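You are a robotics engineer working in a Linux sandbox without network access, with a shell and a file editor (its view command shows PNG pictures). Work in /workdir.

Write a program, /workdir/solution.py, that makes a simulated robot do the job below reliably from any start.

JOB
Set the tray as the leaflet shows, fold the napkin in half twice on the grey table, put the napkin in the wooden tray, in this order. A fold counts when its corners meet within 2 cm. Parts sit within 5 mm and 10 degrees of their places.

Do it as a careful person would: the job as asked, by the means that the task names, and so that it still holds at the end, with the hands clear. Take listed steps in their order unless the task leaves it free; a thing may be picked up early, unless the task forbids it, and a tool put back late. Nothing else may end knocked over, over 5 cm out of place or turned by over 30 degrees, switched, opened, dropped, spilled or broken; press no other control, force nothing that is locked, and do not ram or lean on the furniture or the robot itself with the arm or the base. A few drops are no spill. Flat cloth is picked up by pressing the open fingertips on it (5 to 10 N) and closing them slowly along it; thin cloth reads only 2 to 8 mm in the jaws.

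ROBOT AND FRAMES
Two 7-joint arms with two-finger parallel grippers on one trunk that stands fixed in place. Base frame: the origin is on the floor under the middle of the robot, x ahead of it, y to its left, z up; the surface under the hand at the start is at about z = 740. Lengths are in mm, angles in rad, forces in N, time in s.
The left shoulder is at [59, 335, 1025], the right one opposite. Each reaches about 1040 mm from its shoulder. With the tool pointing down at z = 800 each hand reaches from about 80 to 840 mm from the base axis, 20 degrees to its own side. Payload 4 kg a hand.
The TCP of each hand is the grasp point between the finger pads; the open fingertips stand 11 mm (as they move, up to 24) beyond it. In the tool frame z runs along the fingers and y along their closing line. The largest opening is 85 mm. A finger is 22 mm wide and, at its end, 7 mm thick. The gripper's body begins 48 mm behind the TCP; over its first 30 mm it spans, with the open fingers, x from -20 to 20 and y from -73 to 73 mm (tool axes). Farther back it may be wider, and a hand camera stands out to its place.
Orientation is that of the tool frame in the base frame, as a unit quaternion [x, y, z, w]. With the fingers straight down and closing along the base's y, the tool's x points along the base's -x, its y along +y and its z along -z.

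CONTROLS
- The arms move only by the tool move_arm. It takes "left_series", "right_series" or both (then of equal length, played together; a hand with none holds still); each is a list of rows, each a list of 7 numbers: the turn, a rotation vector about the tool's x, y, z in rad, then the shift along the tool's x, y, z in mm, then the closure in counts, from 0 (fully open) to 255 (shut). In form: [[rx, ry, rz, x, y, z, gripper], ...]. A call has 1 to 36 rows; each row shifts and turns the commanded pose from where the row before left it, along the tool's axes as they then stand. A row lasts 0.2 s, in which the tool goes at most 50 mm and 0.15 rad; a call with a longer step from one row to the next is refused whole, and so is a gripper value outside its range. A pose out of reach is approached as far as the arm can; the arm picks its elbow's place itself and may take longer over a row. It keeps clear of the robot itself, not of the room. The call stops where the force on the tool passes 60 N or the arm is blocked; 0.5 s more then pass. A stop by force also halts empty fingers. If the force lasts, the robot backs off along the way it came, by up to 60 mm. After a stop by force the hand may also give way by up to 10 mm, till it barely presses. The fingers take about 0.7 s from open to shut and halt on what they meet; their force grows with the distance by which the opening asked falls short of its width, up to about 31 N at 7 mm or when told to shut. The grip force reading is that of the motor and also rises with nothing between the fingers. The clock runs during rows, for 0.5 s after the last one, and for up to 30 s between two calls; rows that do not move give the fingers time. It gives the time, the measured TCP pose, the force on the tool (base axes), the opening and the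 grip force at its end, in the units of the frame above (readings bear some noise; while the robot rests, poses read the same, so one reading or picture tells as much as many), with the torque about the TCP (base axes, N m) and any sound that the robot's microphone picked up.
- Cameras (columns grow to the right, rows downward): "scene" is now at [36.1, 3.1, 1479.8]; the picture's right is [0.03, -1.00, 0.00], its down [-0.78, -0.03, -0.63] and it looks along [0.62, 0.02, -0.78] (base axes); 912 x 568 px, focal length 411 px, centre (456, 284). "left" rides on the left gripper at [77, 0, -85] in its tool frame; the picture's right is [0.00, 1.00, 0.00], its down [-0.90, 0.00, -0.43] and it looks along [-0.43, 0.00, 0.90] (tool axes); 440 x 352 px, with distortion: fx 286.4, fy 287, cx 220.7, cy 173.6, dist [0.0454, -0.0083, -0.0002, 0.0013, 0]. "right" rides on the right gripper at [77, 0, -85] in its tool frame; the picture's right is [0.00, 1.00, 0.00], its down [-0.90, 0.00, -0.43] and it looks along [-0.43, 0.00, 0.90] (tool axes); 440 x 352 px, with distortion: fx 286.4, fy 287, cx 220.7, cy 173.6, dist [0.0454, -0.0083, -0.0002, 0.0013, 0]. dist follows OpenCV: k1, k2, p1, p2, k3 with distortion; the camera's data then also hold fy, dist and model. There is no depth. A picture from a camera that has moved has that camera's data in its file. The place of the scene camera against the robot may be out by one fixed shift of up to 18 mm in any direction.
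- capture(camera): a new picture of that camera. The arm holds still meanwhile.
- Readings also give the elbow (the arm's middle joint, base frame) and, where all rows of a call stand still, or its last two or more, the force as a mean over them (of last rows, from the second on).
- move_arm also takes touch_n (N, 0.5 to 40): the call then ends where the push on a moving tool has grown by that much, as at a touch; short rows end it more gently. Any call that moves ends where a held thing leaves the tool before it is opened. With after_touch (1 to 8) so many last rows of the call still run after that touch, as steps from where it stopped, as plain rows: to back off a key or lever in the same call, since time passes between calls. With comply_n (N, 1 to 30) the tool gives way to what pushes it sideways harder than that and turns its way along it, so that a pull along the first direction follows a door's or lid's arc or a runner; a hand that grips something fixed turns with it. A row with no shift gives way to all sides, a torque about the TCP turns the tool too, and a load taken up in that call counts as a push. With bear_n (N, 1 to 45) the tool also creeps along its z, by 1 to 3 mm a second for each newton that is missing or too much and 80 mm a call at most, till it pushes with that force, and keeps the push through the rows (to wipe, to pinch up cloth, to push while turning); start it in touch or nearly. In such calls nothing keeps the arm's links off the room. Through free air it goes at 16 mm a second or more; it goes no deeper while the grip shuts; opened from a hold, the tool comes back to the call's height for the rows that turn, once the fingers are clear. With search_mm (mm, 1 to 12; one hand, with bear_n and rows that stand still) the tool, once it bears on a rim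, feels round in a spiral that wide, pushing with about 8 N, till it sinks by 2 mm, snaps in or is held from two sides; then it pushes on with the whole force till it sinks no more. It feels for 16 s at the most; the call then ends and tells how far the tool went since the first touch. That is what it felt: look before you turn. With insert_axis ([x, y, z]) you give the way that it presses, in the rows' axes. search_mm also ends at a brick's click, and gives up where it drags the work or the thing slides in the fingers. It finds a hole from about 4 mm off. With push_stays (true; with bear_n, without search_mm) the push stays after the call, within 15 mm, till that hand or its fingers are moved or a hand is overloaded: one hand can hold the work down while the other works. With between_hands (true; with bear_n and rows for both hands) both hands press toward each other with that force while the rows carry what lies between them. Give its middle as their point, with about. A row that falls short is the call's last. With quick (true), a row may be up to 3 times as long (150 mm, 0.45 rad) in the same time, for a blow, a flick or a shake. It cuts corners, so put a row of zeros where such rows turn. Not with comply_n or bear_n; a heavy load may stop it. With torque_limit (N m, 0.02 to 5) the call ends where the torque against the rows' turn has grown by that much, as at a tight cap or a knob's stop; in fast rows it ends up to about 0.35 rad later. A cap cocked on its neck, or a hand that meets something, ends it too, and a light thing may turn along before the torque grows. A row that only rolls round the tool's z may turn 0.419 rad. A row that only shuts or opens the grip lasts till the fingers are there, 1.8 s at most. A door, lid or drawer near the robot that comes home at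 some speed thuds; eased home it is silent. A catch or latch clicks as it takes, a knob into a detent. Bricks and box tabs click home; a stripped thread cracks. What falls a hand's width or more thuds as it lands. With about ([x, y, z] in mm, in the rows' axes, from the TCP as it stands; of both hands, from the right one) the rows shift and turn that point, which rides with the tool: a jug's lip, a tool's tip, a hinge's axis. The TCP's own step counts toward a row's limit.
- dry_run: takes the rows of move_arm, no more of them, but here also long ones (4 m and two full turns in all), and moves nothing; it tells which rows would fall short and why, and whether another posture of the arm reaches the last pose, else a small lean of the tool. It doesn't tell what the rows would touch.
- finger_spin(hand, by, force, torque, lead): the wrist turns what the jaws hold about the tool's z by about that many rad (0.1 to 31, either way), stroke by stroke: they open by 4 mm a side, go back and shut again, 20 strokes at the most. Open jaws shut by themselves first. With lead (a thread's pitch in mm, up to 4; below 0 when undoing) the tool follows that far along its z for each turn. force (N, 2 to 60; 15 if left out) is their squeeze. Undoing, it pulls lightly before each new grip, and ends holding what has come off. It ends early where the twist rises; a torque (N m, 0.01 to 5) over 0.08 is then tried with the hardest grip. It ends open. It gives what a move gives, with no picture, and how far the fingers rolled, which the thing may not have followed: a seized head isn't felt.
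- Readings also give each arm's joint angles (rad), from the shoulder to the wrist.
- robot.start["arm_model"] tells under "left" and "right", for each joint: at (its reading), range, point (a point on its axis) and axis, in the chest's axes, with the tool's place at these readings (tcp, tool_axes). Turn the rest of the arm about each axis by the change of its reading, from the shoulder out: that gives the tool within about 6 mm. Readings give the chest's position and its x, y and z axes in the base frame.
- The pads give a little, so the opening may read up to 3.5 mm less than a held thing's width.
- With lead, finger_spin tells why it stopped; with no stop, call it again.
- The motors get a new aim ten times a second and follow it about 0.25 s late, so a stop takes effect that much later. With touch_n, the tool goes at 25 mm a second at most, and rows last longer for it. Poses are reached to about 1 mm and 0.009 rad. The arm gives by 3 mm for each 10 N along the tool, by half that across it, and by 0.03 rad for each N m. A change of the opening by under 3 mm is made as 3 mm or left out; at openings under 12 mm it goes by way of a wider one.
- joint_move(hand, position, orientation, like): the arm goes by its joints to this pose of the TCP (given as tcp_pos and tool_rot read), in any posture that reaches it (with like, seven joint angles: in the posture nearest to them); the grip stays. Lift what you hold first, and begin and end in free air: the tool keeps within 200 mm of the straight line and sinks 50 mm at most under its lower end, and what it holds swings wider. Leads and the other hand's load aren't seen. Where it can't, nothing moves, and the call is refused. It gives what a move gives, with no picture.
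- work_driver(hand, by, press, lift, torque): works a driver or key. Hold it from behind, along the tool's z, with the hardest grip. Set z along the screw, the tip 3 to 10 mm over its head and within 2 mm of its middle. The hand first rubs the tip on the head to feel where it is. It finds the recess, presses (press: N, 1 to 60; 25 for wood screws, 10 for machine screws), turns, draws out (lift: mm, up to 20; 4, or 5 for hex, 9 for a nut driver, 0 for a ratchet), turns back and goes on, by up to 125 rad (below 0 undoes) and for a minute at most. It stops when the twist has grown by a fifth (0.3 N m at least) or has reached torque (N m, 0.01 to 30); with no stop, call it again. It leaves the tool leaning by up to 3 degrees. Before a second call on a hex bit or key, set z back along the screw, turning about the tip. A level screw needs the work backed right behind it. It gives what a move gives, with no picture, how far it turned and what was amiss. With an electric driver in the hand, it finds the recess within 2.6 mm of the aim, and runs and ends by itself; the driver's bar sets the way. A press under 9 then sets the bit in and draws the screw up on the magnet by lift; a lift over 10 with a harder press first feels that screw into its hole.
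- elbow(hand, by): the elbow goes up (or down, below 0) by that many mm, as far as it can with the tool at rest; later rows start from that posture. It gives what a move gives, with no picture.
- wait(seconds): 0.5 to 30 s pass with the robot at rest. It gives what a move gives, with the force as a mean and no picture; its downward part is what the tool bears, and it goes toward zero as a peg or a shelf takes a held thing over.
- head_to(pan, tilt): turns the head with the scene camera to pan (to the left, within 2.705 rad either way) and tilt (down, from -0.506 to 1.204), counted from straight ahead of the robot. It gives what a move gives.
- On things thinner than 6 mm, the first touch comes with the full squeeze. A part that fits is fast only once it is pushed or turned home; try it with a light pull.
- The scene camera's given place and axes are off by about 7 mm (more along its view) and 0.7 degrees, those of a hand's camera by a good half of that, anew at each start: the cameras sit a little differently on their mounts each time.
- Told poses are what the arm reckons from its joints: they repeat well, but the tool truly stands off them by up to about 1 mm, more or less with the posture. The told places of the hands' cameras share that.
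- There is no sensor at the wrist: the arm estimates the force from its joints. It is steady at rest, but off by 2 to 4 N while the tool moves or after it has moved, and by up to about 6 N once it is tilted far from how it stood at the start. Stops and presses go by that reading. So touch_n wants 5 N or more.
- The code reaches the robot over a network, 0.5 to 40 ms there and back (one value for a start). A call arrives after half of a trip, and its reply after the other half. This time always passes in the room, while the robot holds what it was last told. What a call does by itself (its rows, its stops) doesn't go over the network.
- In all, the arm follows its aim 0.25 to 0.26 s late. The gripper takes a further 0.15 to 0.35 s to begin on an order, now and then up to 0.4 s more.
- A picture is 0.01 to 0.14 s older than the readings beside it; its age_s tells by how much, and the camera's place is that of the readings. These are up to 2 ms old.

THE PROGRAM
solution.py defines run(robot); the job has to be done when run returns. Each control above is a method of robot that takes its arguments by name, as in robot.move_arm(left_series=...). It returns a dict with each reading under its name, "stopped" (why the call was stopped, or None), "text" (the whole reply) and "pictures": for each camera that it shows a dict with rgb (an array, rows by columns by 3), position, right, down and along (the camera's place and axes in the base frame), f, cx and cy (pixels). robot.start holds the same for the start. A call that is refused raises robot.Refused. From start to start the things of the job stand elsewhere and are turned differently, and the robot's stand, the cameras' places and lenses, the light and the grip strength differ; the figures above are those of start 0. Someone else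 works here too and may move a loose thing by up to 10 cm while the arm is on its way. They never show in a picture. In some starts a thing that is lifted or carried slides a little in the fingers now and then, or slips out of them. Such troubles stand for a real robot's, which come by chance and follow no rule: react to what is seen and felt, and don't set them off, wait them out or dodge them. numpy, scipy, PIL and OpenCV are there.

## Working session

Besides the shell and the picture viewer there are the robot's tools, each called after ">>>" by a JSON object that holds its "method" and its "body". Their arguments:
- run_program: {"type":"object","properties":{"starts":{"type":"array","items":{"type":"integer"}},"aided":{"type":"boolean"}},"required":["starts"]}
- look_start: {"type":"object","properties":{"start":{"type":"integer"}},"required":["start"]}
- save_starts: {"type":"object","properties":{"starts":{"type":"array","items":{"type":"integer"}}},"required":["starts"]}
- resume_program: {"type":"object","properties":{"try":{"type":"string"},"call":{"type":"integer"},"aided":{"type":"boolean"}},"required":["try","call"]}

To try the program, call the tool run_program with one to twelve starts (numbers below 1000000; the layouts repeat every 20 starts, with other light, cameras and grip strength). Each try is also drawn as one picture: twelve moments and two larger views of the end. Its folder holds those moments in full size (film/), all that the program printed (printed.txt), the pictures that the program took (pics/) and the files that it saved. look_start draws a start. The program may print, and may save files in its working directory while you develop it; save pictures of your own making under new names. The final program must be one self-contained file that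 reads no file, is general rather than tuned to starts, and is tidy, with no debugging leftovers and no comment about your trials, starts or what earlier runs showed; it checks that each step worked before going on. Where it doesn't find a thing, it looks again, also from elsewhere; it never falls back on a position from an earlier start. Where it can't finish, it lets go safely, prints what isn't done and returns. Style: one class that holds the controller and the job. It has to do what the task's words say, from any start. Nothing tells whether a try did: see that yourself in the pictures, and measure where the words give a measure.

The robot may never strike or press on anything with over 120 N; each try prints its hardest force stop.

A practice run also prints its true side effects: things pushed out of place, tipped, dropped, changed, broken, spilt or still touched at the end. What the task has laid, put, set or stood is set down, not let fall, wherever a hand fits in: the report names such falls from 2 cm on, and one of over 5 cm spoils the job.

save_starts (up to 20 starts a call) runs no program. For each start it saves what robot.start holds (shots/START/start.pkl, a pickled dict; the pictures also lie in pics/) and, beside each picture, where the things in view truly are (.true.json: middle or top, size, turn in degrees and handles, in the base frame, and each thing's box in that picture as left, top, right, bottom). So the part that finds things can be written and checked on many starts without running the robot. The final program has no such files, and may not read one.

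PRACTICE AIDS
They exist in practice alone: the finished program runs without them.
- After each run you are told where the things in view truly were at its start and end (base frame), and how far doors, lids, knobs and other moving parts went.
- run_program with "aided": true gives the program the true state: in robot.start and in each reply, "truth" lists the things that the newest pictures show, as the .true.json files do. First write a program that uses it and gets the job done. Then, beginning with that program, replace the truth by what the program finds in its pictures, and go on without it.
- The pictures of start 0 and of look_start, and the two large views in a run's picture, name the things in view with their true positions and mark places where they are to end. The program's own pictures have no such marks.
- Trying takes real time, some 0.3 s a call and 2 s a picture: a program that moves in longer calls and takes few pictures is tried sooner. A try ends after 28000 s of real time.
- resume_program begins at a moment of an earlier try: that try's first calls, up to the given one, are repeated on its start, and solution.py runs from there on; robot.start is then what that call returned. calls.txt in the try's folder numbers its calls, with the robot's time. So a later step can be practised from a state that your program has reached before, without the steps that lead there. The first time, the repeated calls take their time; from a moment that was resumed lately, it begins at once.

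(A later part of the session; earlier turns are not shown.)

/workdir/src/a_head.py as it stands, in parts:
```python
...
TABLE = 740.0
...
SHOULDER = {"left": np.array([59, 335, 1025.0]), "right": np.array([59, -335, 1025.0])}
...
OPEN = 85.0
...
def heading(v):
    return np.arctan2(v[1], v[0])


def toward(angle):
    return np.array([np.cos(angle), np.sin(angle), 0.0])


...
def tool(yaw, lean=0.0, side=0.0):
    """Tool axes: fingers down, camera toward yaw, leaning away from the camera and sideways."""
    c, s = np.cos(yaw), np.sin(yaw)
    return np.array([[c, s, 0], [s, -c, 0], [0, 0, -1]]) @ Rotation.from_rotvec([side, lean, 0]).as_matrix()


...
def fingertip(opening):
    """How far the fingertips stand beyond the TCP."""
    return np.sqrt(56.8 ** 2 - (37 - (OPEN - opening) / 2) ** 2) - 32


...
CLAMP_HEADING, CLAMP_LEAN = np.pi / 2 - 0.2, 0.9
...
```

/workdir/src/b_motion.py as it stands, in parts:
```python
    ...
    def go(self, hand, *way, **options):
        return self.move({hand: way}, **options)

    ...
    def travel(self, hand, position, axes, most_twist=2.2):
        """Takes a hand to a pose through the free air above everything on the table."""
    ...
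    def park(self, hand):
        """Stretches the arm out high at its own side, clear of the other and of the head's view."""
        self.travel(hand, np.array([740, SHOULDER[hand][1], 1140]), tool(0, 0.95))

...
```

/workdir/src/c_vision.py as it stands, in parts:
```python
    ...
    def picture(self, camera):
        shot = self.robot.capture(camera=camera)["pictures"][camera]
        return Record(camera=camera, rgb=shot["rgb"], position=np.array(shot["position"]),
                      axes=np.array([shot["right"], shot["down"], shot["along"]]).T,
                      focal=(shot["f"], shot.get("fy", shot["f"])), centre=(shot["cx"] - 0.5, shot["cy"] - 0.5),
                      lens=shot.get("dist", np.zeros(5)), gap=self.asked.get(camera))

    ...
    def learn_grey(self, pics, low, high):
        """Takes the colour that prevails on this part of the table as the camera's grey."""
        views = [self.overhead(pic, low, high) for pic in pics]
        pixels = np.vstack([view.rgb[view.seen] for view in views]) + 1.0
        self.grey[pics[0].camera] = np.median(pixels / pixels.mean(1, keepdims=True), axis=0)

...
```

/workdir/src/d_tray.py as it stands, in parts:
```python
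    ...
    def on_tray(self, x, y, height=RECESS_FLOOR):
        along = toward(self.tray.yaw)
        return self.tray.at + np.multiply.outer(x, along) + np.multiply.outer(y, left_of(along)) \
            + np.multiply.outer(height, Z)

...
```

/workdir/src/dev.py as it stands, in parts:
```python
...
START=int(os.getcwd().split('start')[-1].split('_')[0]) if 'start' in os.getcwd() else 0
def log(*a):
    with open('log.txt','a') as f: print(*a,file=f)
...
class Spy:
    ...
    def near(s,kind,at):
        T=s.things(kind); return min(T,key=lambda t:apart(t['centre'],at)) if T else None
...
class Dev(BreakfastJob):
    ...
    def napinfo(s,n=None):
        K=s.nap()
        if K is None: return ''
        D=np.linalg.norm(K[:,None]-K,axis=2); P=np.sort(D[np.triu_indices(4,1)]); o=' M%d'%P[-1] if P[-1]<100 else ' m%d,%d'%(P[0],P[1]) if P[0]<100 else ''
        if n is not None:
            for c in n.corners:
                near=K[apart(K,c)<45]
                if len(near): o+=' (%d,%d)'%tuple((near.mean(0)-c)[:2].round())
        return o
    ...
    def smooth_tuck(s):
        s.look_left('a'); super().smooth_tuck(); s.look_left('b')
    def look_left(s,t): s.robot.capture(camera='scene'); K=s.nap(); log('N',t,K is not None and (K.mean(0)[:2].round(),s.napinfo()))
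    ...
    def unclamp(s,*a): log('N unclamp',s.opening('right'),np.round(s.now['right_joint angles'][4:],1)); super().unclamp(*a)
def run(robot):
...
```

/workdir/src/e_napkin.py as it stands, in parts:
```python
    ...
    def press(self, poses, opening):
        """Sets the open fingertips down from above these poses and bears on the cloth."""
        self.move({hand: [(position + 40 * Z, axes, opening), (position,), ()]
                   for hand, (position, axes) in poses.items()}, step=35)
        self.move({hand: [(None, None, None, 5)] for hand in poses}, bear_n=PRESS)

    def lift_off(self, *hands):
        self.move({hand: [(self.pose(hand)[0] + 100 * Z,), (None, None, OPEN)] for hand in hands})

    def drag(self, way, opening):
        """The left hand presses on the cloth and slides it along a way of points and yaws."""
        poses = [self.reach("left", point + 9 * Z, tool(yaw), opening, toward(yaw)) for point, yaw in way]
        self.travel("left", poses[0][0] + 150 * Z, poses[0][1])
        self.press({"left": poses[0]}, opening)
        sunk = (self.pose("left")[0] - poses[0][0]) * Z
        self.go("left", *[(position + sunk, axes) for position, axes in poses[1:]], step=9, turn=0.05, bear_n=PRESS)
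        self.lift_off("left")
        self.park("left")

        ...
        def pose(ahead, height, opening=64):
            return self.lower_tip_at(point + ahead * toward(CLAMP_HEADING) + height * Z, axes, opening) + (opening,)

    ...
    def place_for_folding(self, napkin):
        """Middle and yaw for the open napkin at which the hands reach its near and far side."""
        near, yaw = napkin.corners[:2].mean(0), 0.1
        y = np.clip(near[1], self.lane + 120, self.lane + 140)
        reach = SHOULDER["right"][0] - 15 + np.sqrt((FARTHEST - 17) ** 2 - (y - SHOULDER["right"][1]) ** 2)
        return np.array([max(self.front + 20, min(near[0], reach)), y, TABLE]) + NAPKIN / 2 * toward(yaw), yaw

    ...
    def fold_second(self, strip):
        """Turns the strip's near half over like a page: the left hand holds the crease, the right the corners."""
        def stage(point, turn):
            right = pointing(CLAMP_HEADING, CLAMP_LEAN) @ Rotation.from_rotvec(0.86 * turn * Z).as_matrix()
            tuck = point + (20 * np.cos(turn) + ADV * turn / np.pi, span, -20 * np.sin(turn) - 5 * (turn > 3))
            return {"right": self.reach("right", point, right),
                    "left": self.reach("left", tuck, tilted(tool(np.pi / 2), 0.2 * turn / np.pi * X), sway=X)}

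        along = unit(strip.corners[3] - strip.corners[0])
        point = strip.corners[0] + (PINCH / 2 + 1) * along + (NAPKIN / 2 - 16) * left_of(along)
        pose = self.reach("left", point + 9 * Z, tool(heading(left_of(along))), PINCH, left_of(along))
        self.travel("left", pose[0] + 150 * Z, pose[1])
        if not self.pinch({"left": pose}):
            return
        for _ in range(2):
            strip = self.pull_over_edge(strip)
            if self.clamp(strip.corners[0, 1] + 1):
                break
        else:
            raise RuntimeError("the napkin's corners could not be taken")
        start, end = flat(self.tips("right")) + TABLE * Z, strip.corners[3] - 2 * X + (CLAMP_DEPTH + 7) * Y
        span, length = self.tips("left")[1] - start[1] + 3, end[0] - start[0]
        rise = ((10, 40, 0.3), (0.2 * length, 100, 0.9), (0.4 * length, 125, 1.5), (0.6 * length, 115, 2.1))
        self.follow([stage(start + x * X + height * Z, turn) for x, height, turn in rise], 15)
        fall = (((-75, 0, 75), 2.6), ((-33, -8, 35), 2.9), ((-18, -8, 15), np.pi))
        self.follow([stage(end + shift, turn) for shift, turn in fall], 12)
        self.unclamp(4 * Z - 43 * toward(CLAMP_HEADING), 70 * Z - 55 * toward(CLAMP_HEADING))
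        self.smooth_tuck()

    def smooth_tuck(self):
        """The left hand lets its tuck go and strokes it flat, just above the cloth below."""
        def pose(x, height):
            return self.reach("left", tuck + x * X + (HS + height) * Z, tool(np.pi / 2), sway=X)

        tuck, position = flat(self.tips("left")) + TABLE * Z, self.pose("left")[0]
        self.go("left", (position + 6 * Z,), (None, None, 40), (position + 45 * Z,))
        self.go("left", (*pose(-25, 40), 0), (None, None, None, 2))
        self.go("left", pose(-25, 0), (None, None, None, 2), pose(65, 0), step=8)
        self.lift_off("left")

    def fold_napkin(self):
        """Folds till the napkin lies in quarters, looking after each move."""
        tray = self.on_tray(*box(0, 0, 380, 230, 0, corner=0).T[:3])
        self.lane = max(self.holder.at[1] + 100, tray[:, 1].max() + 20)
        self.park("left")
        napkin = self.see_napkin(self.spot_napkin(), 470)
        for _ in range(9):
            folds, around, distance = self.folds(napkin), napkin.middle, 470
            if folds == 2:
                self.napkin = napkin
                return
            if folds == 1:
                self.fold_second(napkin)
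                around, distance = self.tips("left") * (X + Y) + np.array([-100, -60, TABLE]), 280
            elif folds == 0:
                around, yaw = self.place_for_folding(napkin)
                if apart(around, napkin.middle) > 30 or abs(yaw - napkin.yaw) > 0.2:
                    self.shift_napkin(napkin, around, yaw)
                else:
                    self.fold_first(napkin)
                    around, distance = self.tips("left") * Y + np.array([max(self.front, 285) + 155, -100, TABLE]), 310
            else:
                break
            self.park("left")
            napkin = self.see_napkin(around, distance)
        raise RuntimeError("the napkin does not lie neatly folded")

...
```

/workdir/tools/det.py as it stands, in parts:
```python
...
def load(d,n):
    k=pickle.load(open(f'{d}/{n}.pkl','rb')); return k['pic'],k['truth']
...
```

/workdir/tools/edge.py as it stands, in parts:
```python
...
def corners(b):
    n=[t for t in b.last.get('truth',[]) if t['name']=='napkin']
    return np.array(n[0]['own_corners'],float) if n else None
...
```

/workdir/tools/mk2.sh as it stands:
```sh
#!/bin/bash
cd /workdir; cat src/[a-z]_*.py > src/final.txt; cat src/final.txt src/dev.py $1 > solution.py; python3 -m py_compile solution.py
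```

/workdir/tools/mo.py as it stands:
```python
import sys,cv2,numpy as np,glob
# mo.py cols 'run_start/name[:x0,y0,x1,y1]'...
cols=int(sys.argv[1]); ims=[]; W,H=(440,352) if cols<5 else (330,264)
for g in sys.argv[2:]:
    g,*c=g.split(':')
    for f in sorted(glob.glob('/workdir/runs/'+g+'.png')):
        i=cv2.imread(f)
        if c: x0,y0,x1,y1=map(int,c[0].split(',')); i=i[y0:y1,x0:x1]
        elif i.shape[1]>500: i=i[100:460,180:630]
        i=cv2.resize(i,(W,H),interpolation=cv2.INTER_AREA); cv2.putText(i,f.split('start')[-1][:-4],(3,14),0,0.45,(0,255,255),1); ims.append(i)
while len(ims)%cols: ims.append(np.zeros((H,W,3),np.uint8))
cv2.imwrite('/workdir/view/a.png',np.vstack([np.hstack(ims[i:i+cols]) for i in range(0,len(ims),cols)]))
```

```bash
cd /workdir; for d in runs/046_*; do echo "== ${d##*start} $(grep -E '^real' $d/log.txt) $(grep -E 'PAR|napkin front' $d/log.txt | tr '\n' ' ')"; grep -E "^N [pab]" $d/log.txt | grep -vE "pinch|f0" | sed 's/^N //;s/array//' | awk '{ if ($2 ~ /f1/) printf "%s ", $(NF-2); else if ($1=="a"||$1=="b") printf "%s", $0; else {printf "| %s ",$NF=="" ? "" : $(NF-1)} }' | tr -s ' '; echo; grep -E "refused|SHORT|stopped.*(force|blocked)" $d/log.txt | cut -c1-120|head -3; done; python3 tools/mo.py 4 $(for s in 185 186 187 188 189 190 191; do f=$(grep -E "^N p.* f2" runs/046_start$s/log.txt | head -1 | sed -E 's/N p([0-9]+).*/\1/'); printf "046_start$s/p%03d:110,0,360,200 " $f; done)
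```

```text
== 184 real 299 clock 175.1 calls 96 N PAR 12 9 

== 185 real 1339 clock 581.6 calls 315 N PAR 18 9 [197] napkin front 350.0 
m7,9 m6,7 m7,7 a (([628., 186.]), ' M43')b (([635., 183.]), ' M24')| M24 | M24 | M25 | M23 
  [194] stopped: row 7 (right hand): the force on the tool changed by as muc [686.  68. 784.] w 12.8 F [1.4, -0.7, 2.5]
== 186 real 1323 clock 612.6 calls 330 N PAR 24 9 [206] napkin front 248.0 
m6,7 m6,7 m6,7 a (([526., 205.]), ' M37')b (([539., 202.]), ' M19')| M19 | M20 | M23 | M16 
  [178] stopped: row 7 (right hand): the force on the tool changed by as muc [614.  27. 786.] w 12.7 F [-1.3, 0.4, 1.6]
  [180] stopped: row 7 (right hand): the force on the tool changed by as muc [614.  27. 787.] w 12.7 F [0.7, 2.8, 2.0]
  [182] stopped: row 7 (right hand): the force on the tool changed by as muc [611.  26. 786.] w 12.7 F [1.3, 1.2, 1.9]
== 187 real 1340 clock 590.4 calls 313 N PAR 18 12 [197] napkin front 399.0 
m6,6 m6,6 m7,7 a (([643., 136.]), ' M69')b (([683., 134.]), ' M23')| M23 | M24 | M25 | M26 
== 188 real 1367 clock 610.0 calls 325 N PAR 12 12 [214] napkin front 298.5 
m6,7 m5,6 m5,6 a (([576., 153.]), ' M43')b (([587., 147.]), ' M26')| M26 | M26 | M23 
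  [180] stopped: row 7 (right hand): the force on the tool changed by as muc [ 568. -148.  811.] w 42.0 F [-1.6, -0.7, -
  [229] SHORT ['left (row 3: the arm would meet the other arm; short by 17.0 mm and 0.0 rad)']
  [230] SHORT ['left (row 1: the arm would meet the other arm; short by 25.0 mm and 0.0 rad)']
== 189 real 1418 clock 627.4 calls 323 N PAR 24 12 [207] napkin front 397.5 
m5,8 m6,6 m5,7 a (([678., 141.]), ' M45')b (([685., 137.]), ' M25')| M25 | M24 | M26 | M26 
  [74] stopped: row 7 (right hand): the force on the tool changed by as muc [ 802. -260.  811.] w 30.0 F [-2.2, 3.0, 2.1
  [76] stopped: row 7 (right hand): the force on the tool changed by as muc [ 802. -262.  811.] w 30.0 F [0.9, 0.2, 0.6]
  [78] stopped: row 5 (right hand): the force on the tool changed by as muc [ 804. -258.  811.] w 30.0 F [0.3, 2.8, 1.4]
== 190 real 1427 clock 621.4 calls 343 N PAR 18 10.5 [233] napkin front 248.5 
m6,6 m6,6 m6,7 a (([530., 155.]), ' M27')b (([536., 151.]), ' M19')| M19 | M19 | M20 | M16 
  [205] stopped: row 7 (right hand): the force on the tool changed by as muc [ 532. -372.  788.] w 12.8 F [-1.3, 0.1, 1.
  [207] stopped: row 7 (right hand): the force on the tool changed by as muc [ 529. -372.  787.] w 12.8 F [-0.5, 0.3, 1.
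  [209] stopped: row 7 (right hand): the force on the tool changed by as muc [ 534. -371.  787.] w 12.8 F [-1.0, 0.5, 1.
== 191 real 1166 clock 547.8 calls 298 N PAR 30 10.5 [197] napkin front 299.5 
m6,6 m5,6 m6,7 a (([578., 138.]), ' M35')b (([584., 137.]), ' M29')| M29 | M28 | M29 
  [133] stopped: row 7 (right hand): the force on the tool changed by as muc [ 534. -193.  794.] w 46.4 F [-0.1, 0.0, 0.
```

View /workdir/view/a.png

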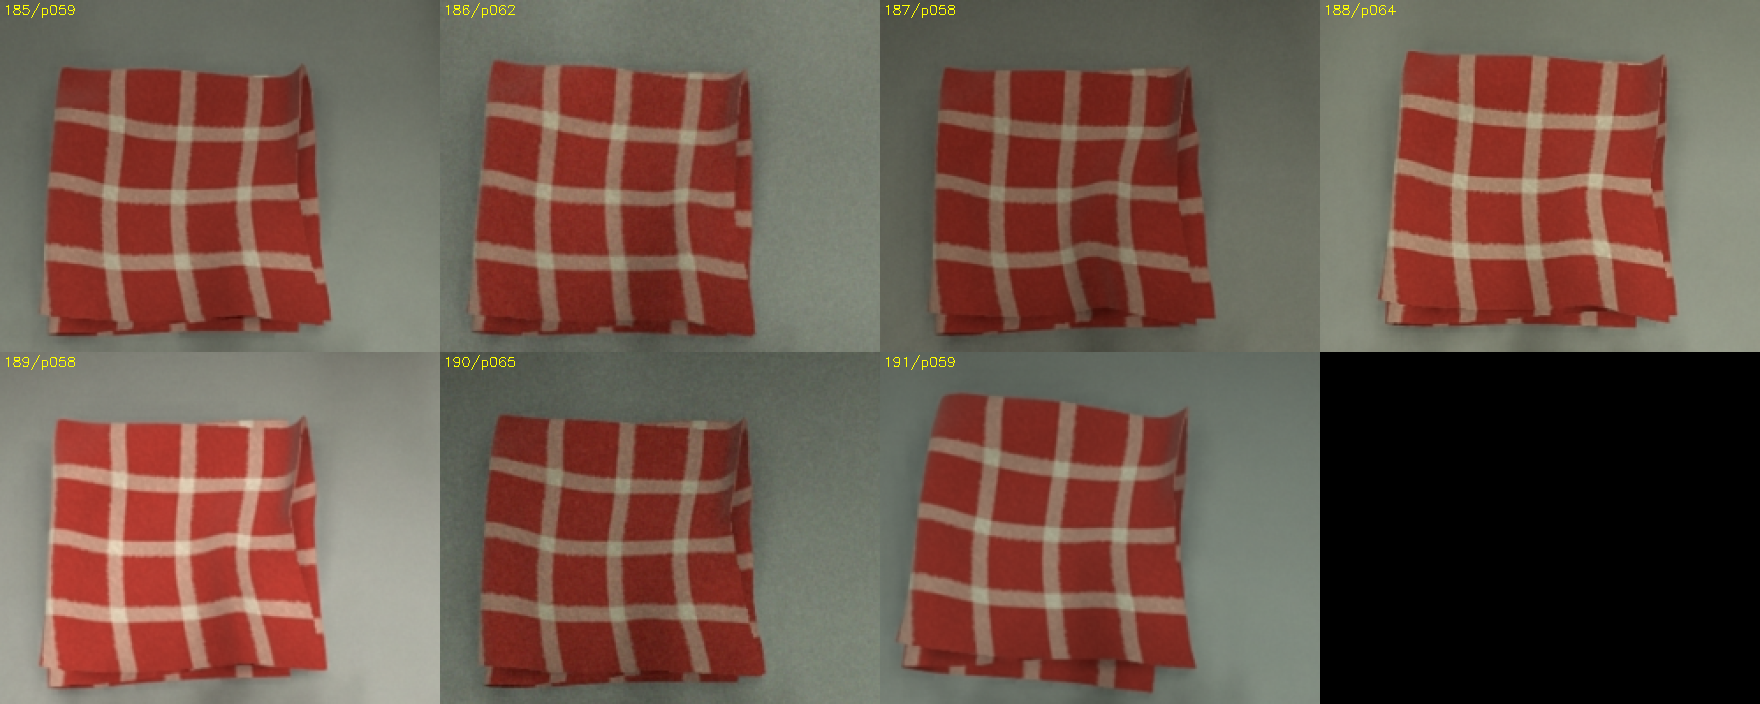

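```bash
cd /workdir; python3 tools/mo.py 4 $(for s in 185 186 187 188 189 190 191; do f=$(grep -E "^N p.* f(2|None)" runs/046_start$s/log.txt | tail -1 | sed -E 's/N p([0-9]+).*/\1/'); printf "046_start$s/p%03d:90,10,340,210 " $f; done); grep -E "^N (p[0-9]|clamp|unclamp)" runs/046_start188/log.txt runs/046_start187/log.txt | cut -d: -f2 | tr -s ' '
```

```text
N p55++ f0 [259 343] 0.09 [304 304 301 300] (0,-1) (-1,0) (-2,1) (0,0)
N p56 f0 [232 291] 0.13 [304 304 302 301] (1,-2) (-1,-1) (-2,1) (1,0)
N p58 f1 [154 207] -0.00 [310 307 148 149] m6,7 (4,1) (-3,1)
N p59 f1 [140 213] 0.04 [310 289 142 150] m5,6 (4,3) (-3,1)
N p60 f1 [132 216] 0.03 [301 292 143 149] m5,6 (-3,5) (-2,2)
N clamp True 2.1 [ 7 -31 4 -28]
N unclamp 2.1 [ 0.2 -0. -0.1]
N p64 f2 [224 225] -0.03 [160 152 161 157] M26 (-13,3)
N p65 f2 [ 49 235] 0.05 [152 157 160 150] M26 (1,14)
N clamp True 2.7 [ 1 -35 -4 -34 9 -12 5 -7]
N unclamp 2.7 [0.2 0.5 0.4]
N p67 f2 [336 -2] 0.04 [151 154 153 157] M23 (11,-3)
N p49 f0 [314 261] -0.17 [303 304 300 302] (-2,-1) (-1,1) (-2,-2) (-1,-2)
N p50 f0 [186 256] 0.10 [303 304 300 300] (-1,-2) (-1,1) (-1,0) (-1,-2)
N p52 f1 [155 196] 0.00 [308 306 148 150] m6,6 (3,1) (-2,1)
N p53 f1 [141 202] 0.04 [309 292 139 150] m6,6 (3,3) (-2,1)
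N p54 f1 [131 205] 0.03 [301 293 140 150] m7,7 (-3,4) (-2,1)
N clamp True 2.4 [ 7 -31 4 -29]
N unclamp 2.1 [ 1.8 -0.6 -2.2]
N p58 f2 [216 208] 0.02 [154 150 161 152] M23 (-14,0)
N p59 f2 [ 46 226] 0.06 [150 156 161 148] M24 (2,13)
N p60 f2 [ 56 221] -0.03 [151 153 161 152] M25 (4,13)
N clamp True 3.1 [ 1 -32 -4 -36 3 -14 -2 -9]
N unclamp 2.8 [0.1 0.6 0.6]
N p62 fNone [326 -54] 0.04 [148 114 148 161] M26 (14,-1)
```

View /workdir/view/a.png

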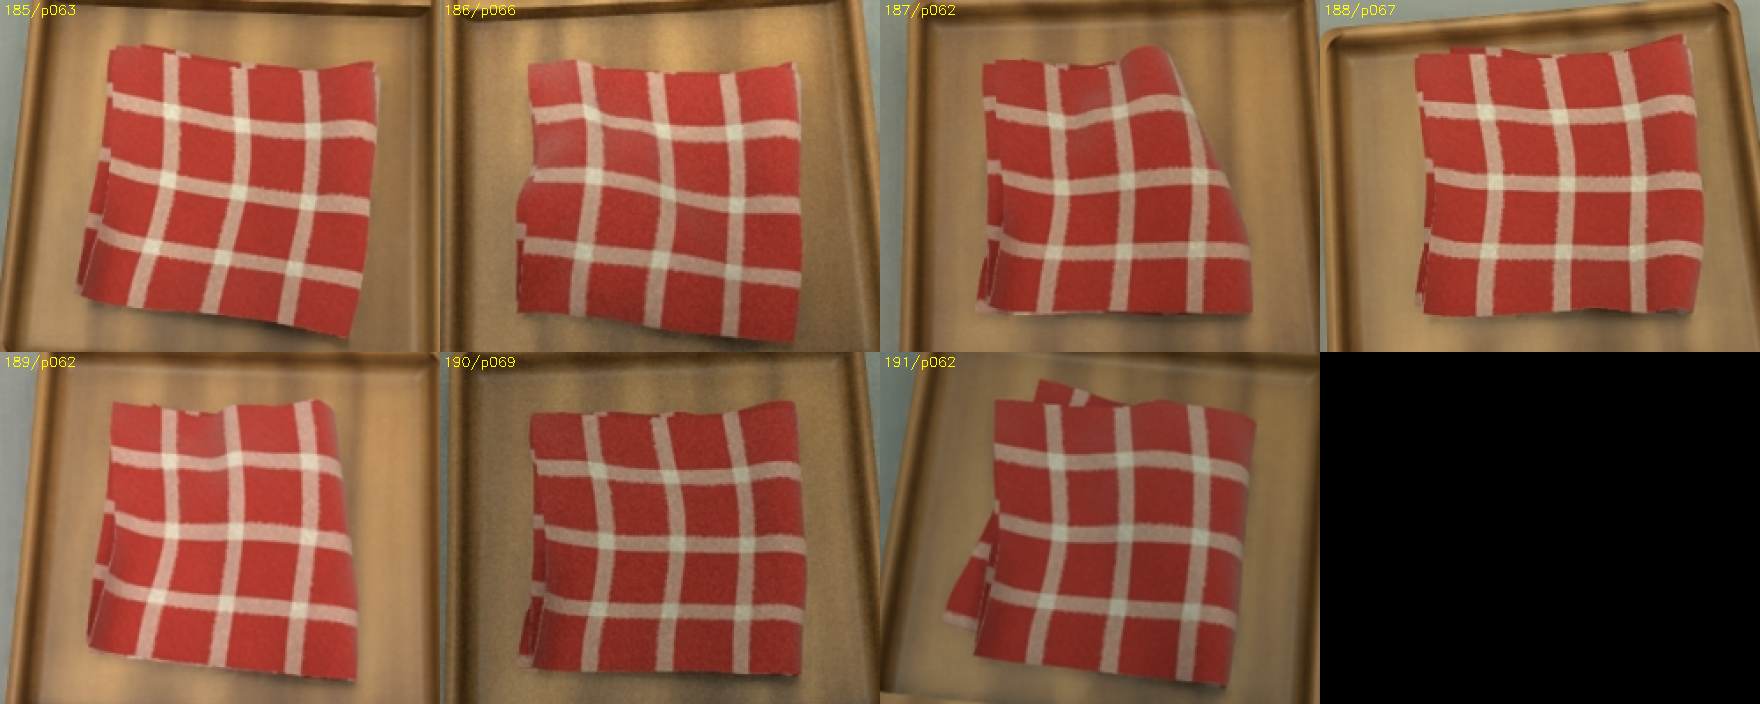

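```bash
cd /workdir; grep -B3 -A2 "SHORT" runs/046_start188/log.txt | cut -c1-120; sed -n 226,233p runs/046_start188/calls.txt | tr '\n' ';'; echo; grep -vE "^N |fit n|plan|light" runs/046_start184/log.txt | cut -c1-330 | tail -14; for d in runs/046_*; do echo "${d##*start} $(grep ^SET $d/log.txt | awk '{printf "%s ", $NF}') | $(grep ^SET $d/log.txt | grep -oE '\[.*\]' | tr -d '[]' | awk '{printf "%.1f ", sqrt($1*$1+$2*$2)}') $(grep -cE 'SLIDE' $d/log.txt) slides $(grep -c SEEK $d/log.txt) seeks"; done
```

```text
SET spoon off [0.2 0.2] z [752.0, 768.0] tilt 0
[214] napkin front 298.5
N p55++ f0 [259 343] 0.09 [304 304 301 300]  (0,-1) (-1,0) (-2,1) (0,0)
  [229] SHORT ['left (row 3: the arm would meet the other arm; short by 17.0 mm and 0.0 rad)']
  [230] SHORT ['left (row 1: the arm would meet the other arm; short by 25.0 mm and 0.0 rad)']
N p56 f0 [232 291] 0.13 [304 304 302 301]  (1,-2) (-1,-1) (-2,1) (1,0)
N pinch True 2.3 2.3
226 393.2 s move_arm;227 394.7 s move_arm;228 396.6 s move_arm;229 397.8 s move_arm;230 399.0 s move_arm;231 401.3 s joint_move;232 402.1 s joint_move;233 403.8 s joint_move;
[48] mustard pot
  sight p18 mustard s0.69 e(1.0,-0.0)
  [56] SLIDE mustard [-0.  0. 29.  1.] -> [-0. -0. 25.  1.] at [665.0, -308.0, 864.0] w 33.2
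  release ([752.0, 786.0], 1) w 33.2 Fz 3.2
  sight p20 mustard s0.53 e(0.7,-0.3)
SET mustard pot off [0.3 0.5] z [752.0, 786.0] tilt 0
[63] pepper pot
  sight p21 pepper s0.63 e(0.0,-0.5)
  [69] stopped: row 6 (right hand): the held thing left the tool; the comma [ 275. -415.  865.] w 0.0 F [1.7, -1.2, 0.0]
  release ([735.0, 776.0], 90) w 0.0 Fz 0.0
  sight p22 pepper s0.23 e(2.8,50.6)
  sight p23 pepper s0.20 e(9.7,55.0)
  SEEK shaker
real 299 clock 175.1 calls 96
184 0  | 0.6  1 slides 1 seeks
185 0 0 0 0 0 0 0 0 0 0  | 2.8 2.3 1.2 0.7 1.3 0.7 1.1 1.9 1.8 1.2  0 slides 0 seeks
186 0 0 0 0 0 0 0 0 0 0  | 0.7 0.6 0.1 1.1 0.8 0.4 1.1 0.3 1.8 1.3  1 slides 0 seeks
187 0 0 0 0 0 0 0 0 0 0  | 1.1 0.7 0.8 0.5 0.4 0.4 0.6 0.2 0.9 1.6  0 slides 0 seeks
188 0 0 0 0 0 0 0 1 0 0  | 0.6 0.4 1.7 0.5 1.4 1.8 0.6 0.6 4.0 0.3  2 slides 1 seeks
189 0 0 0 0 0 0 0 0 0 0  | 0.6 1.3 0.1 0.8 0.2 0.5 0.5 0.9 0.5 0.5  1 slides 0 seeks
190 0 0 0 0 0 0 1 23 0 0  | 0.7 0.1 0.9 1.0 1.0 1.4 0.7 0.4 1.3 1.3  1 slides 1 seeks
191 0 0 0 0 0 0 0 0 0 0  | 0.9 0.8 1.9 0.6 0.6 1.4 0.7 1.3 1.4 2.2  0 slides 0 seeks
```

```bash
cd /workdir; grep -E "MOVED breakfast|SLIDE|SEEK|stopped: (?!.*changed)|^N unclamp" runs/046_start188/log.txt | cut -c1-150; grep -E "MOVED breakfast" runs/046_start*/log.txt | cut -c6-150 | grep -v start188; echo; grep -A12 "\] egg$" runs/046_start190/log.txt | tail -14 | cut -c1-130; echo; for d in runs/03[0-3]_* runs/046_*; do grep -A1 -E "left the tool" $d/log.txt | grep -A1 "w 0.0" | grep -E "left the|release" | tr '\n' ' ' | sed -E "s/stopped.*comma//;s/F \[[^]]*\]//" | awk -v d=${d##*/} 'NF{print d,$0}' | cut -c1-150; done; ls -d runs/03[0-3]_* runs/046_* | wc -l
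```

```text
  SEEK mustard
  [146] SLIDE cup [-0. -0. 24.  0.] -> [-1. -1. 23.  3.] at [567.0, -148.0, 865.0] w 45.6
  [151] SLIDE cup [-2. -1. 23.  3.] -> [-2. -1. 23.  0.] at [567.0, -148.0, 770.0] w 56.5
N unclamp 2.1 [ 0.2 -0.  -0.1]
  [281] MOVED breakfast tray [[635.0, -83.0, 751.0]] -> [ 636. -104.  751.] tcp [541. 104. 847.]
N unclamp 2.7 [0.2 0.5 0.4]

SET egg off [-0.5 -0.5] z [768.0, 824.0] tilt 1
[168] egg
  plan [ 0.9 -0. ] 0.0
  sight p43 boiled egg s0.63 e(1.0,0.2)
  [175] stopped: row 5 (right hand): the held thing left the tool; the comma [324.  38. 835.] w 30.8 F [1.2, 0.6, -0.9]
  release ([735.0, 806.0], 26) w 30.8 Fz -0.9
  sight p44 boiled egg s0.51 e(0.7,0.7)
  plan [ 0.9 -0. ] 0.0
  sight p45 boiled egg s0.49 e(0.7,-2.2)
  fit n 78 breakfast tray s0.71 e(0.3,0.4) -0.1d
  release ([763.0, 834.0], 25) w 43.9 Fz 2.7
  sight p47 boiled egg s0.58 e(1.8,-0.3)
SET egg off [-0.2  0.4] z [761.0, 833.0] tilt 23
[193] spoon

046_start184   [69]  [ 275. -415.  865.] w 0.0    release ([735.0, 776.0], 90) w 0.0 Fz 0.0 
45grep: warning: ? at start of expression
```

```bash
cd /workdir; for d in runs/02[89]_* runs/03[0-3]_* runs/046_*; do awk -v d=${d##*/} '/^\[[0-9]+\] /{name=$2} /left the tool/{s=$0; sub(/.*comma/,"",s); sub(/F \[.*/,"",s); getline; print d,name,s,$0}' $d/log.txt 2>/dev/null| cut -c1-150; done; echo; grep -h SLIDE runs/03[23]_*/log.txt runs/046_*/log.txt | tr -s ' ' | cut -c1-110 | awk '{k=$3; if (n[k]++<5) print}'
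```

```text
033_start171 egg  [ 351. -163.  834.] w 20.7    release ([740.0, 776.0], 0) w 20.7 Fz -1.1
046_start184 pepper  [ 275. -415.  865.] w 0.0    release ([735.0, 776.0], 90) w 0.0 Fz 0.0
046_start190 egg  [324.  38. 835.] w 30.8    release ([735.0, 806.0], 26) w 30.8 Fz -0.9

 [138] SLIDE egg [-1. 0. 10. 0.] -> [-1. 0. 14. 0.] at [704.0, -191.0, 796.0] w 51.2
 [152] SLIDE egg [-1. 0. 13. 0.] -> [-2. 0. 16. 2.] at [777.0, -178.0, 796.0] w 50.8
 [122] SLIDE cup [-2. -0. 24. 0.] -> [-2. -2. 22. 5.] at [549.0, -218.0, 796.0] w 45.6
 [124] SLIDE cup [-2. -1. 22. 5.] -> [-2. -1. 24. 0.] at [551.0, -219.0, 770.0] w 56.4
 [152] SLIDE egg [-1. 0. 10. 0.] -> [-1. 0. 14. 0.] at [551.0, -219.0, 796.0] w 50.7
 [65] SLIDE shaker [ 1. -1. 24. 0.] -> [ 1. -1. 28. 0.] at [681.0, -231.0, 872.0] w 29.9
 [120] SLIDE cup [-0. -1. 23. 0.] -> [-0. -2. 22. 3.] at [530.0, -190.0, 866.0] w 45.5
 [124] SLIDE cup [-1. -2. 23. 3.] -> [-1. -2. 24. 0.] at [530.0, -189.0, 770.0] w 56.3
 [138] SLIDE egg [ 0. -1. 10. 1.] -> [-0. -1. 14. 2.] at [604.0, -191.0, 796.0] w 50.8
 [152] SLIDE egg [-1. -1. 10. 1.] -> [-4. 0. 14. 8.] at [529.0, -190.0, 796.0] w 51.3
 [96] SLIDE lid [ 1. 1. 24. 0.] -> [-3. -1. 27. 19.] at [494.0, 52.0, 797.0] w 22.0
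 [123] SLIDE cup [ 0. -0. 23. 0.] -> [ 0. 1. 23. 4.] at [668.0, -203.0, 771.0] w 45.6
 [85] SLIDE shaker [-1. -1. 37. 2.] -> [-0. -4. 38. 0.] at [675.0, -246.0, 780.0] w 38.2
 [56] SLIDE mustard [-0. 0. 29. 1.] -> [-0. -0. 25. 1.] at [665.0, -308.0, 864.0] w 33.2
 [104] SLIDE lid [-0. -0. 26. 1.] -> [-0. -1. 23. 0.] at [494.0, 55.0, 793.0] w 22.0
 [72] SLIDE shaker [-4. 0. 26. 0.] -> [-6. -1. 31. 0.] at [805.0, -257.0, 800.0] w 30.0
 [203] SLIDE spoon [ 7. 0. 22. 1.] -> [ 8. -1. 26. 2.] at [537.0, -371.0, 782.0] w 12.8
```

```bash
cd /workdir; python3 - <<'E'
def sub(f,a,b):
    s=open(f).read(); assert a in s,(f,a); open(f,'w').write(s.replace(a,b))
f='src/e_napkin.py'
sub(f,"tray[:, 1].max() + 20)","tray[:, 1].max() + 45)")
sub(f,'''        near, yaw = napkin.corners[:2].mean(0), 0.1
        y = np.clip(near[1], self.lane + 120, self.lane + 140)
''','''        near, y, yaw = napkin.corners[:2].mean(0), self.lane + 120, 0.1
''')
sub(f,'''        self.travel("left", poses[0][0] + 150 * Z, poses[0][1])
        self.press({"left"''','''        self.park("right")
        self.travel("left", poses[0][0] + 150 * Z, poses[0][1])
        self.press({"left"''')
sub(f,"((-33, -8, 35), 2.9), ((-18, -8, 15), np.pi))","((-15 - BACK, DY, 35), 2.9), ((-BACK, DY, 15), np.pi))")
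sub(f,'''        self.unclamp(4 * Z - 43 * toward(CLAMP_HEADING), 70 * Z - 55 * toward(CLAMP_HEADING))
        self.smooth_tuck()
''','''        if ORDER:
            self.smooth_tuck()
        self.unclamp(4 * Z - 43 * toward(CLAMP_HEADING), 70 * Z - 55 * toward(CLAMP_HEADING))
        if not ORDER:
            self.smooth_tuck()
        self.lift_off("left")
''')
sub(f,'''pose(65, 0), step=8)
        self.lift_off("left")
''','''pose(65, 0), step=8)
        if ORDER == 2:
            self.go("left", pose(65, 35), pose(-15, 35), pose(-15, 3))
            self.go("left", (None, None, None, 5), bear_n=6)
''')
sub('src/dev.py',"""        s.look_left('a'); super().smooth_tuck(); s.look_left('b')""","""        super().smooth_tuck()""")
sub('src/dev.py',"""        if n is not None:
            for c in""","""        if P[-1]<100: o+=' AB%d,%d'%tuple(((K[0]+K[1]-K[2]-K[3])/2)[:2].round())
        if n is not None and globals().get('CORNERS'):
            for c in""")
E
cat > exp/n4.py <<'E'
import glob
def quick(s):
    s.robot.quiet=1; T=lambda n:[t for t in s.robot.start['truth'] if t['name']==n]
    fs=sorted(glob.glob('/workdir/runs/0[34]*_start%d/p0[01]*.pkl'%START)); ks=[pickle.load(open(f,'rb')) for f in fs]
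    k=[k for k in ks if k['camera']=='right' and k['mount'].any()][-1]; s.mount['right']=k['mount']; s.grey['right']=k['grey']
    s.front=T('grey table')[0]['top'][0]-345; t=T('breakfast tray')[0]; h=T('pulp holder')[0]
    s.learn_grey([s.picture('scene')],(s.front+20,-350),(s.front+130,400))
    s.tray=Record(at=np.r_[t['centre'][:2],TABLE],yaw=np.radians(t['yaw'])); s.holder=Record(kind='holder',at=np.r_[h['centre'][:2],TABLE],yaw=np.radians(h['yaw'])); lane=h['centre'][1]+100
    jobs=[(np.array(T('mustard lid')[0]['centre']),752,s.on_tray(135,0,33),12)]
    jobs+=[(np.array(e['centre']),e['centre'][2]-10,s.on_tray(62,2-74*i,29),43) for i,e in enumerate(T('boiled egg'))]
    s.park('left')
    for c,z,q,w in jobs:
        if c[1]<lane-90: continue
        R=tool(heading(c-SHOULDER['right']),0.3); p=np.r_[c[:2],z]-fingertip(w)*R[:,2]
        s.travel('right',p+Z*150,R); s.go('right',(p+Z*60,R,w+25),(p,),(None,None,w-8,4),(p+Z*100,),step=35)
        R=tool(0,0.3); p=q-fingertip(w)*R[:,2]; s.go('right',(p+Z*80,R),(p,),(None,None,w+25,4),(p+Z*100,),(None,None,OPEN),step=35)
    s.park('right'); s.find_things=s.set_tray=lambda:0
def main(s):
    quick(s); s.run()
AWAY=False
E
cat > exp/v.py <<'E'
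ADV,HS,DY,BACK,ORDER=[(12,9,-8,18,1),(12,9,-8,18,2),(0,6,-8,18,2),(6,7,-12,18,2),(5,9,-16,18,0),(0,9,-18,18,0),(5,9,-8,18,0),(20,9,-12,22,2)][START%8]
log('N PAR',ADV,HS,DY,BACK,ORDER)
E
tools/mk2.sh "exp/n4.py exp/v.py"
cat > tools/fl.sh <<'E'
#!/bin/bash
for d in /workdir/runs/$1_*; do echo "${d##*start} $(grep -h PAR $d/log.txt | cut -c6-) | $(grep -E '^N p[0-9]' $d/log.txt | grep -v ' f0' | sed -E 's/^N p[0-9]+\+* (f[^ ]*) .*\] +([mM].*)/\1 \2/;s/^f[12] //' | uniq | tr '\n' '|') $(head -c 200 $d/printed.txt | sed 's/.*(/(/')"; grep -E "refused|SHORT|stopped.*(passed|blocked)|CRASH|MOVED (breakfast|pulp)|False|NOT" $d/log.txt | cut -c1-130|head -3; done
E
cat > tools/fm.sh <<'E'
#!/bin/bash
cd /workdir; A=""; B=""
for d in runs/$1_*; do n=${d##*/}; f=$(grep -E "^N p[0-9].* M[0-9]" $d/log.txt | head -1 | sed -E 's/N p([0-9]+).*/\1/'); g=$(grep -E "^N p[0-9].* M[0-9]" $d/log.txt | tail -1 | sed -E 's/N p([0-9]+).*/\1/'); [ -n "$f" ] && A="$A $(printf "$n/p%03d:125,10,355,194" $f)" && B="$B $(printf "$n/p%03d:105,15,335,199" $g)"; done
python3 tools/mo.py ${2:-6} $A $B
E
chmod +x tools/f[lm].sh
```

```text
(no output)
```

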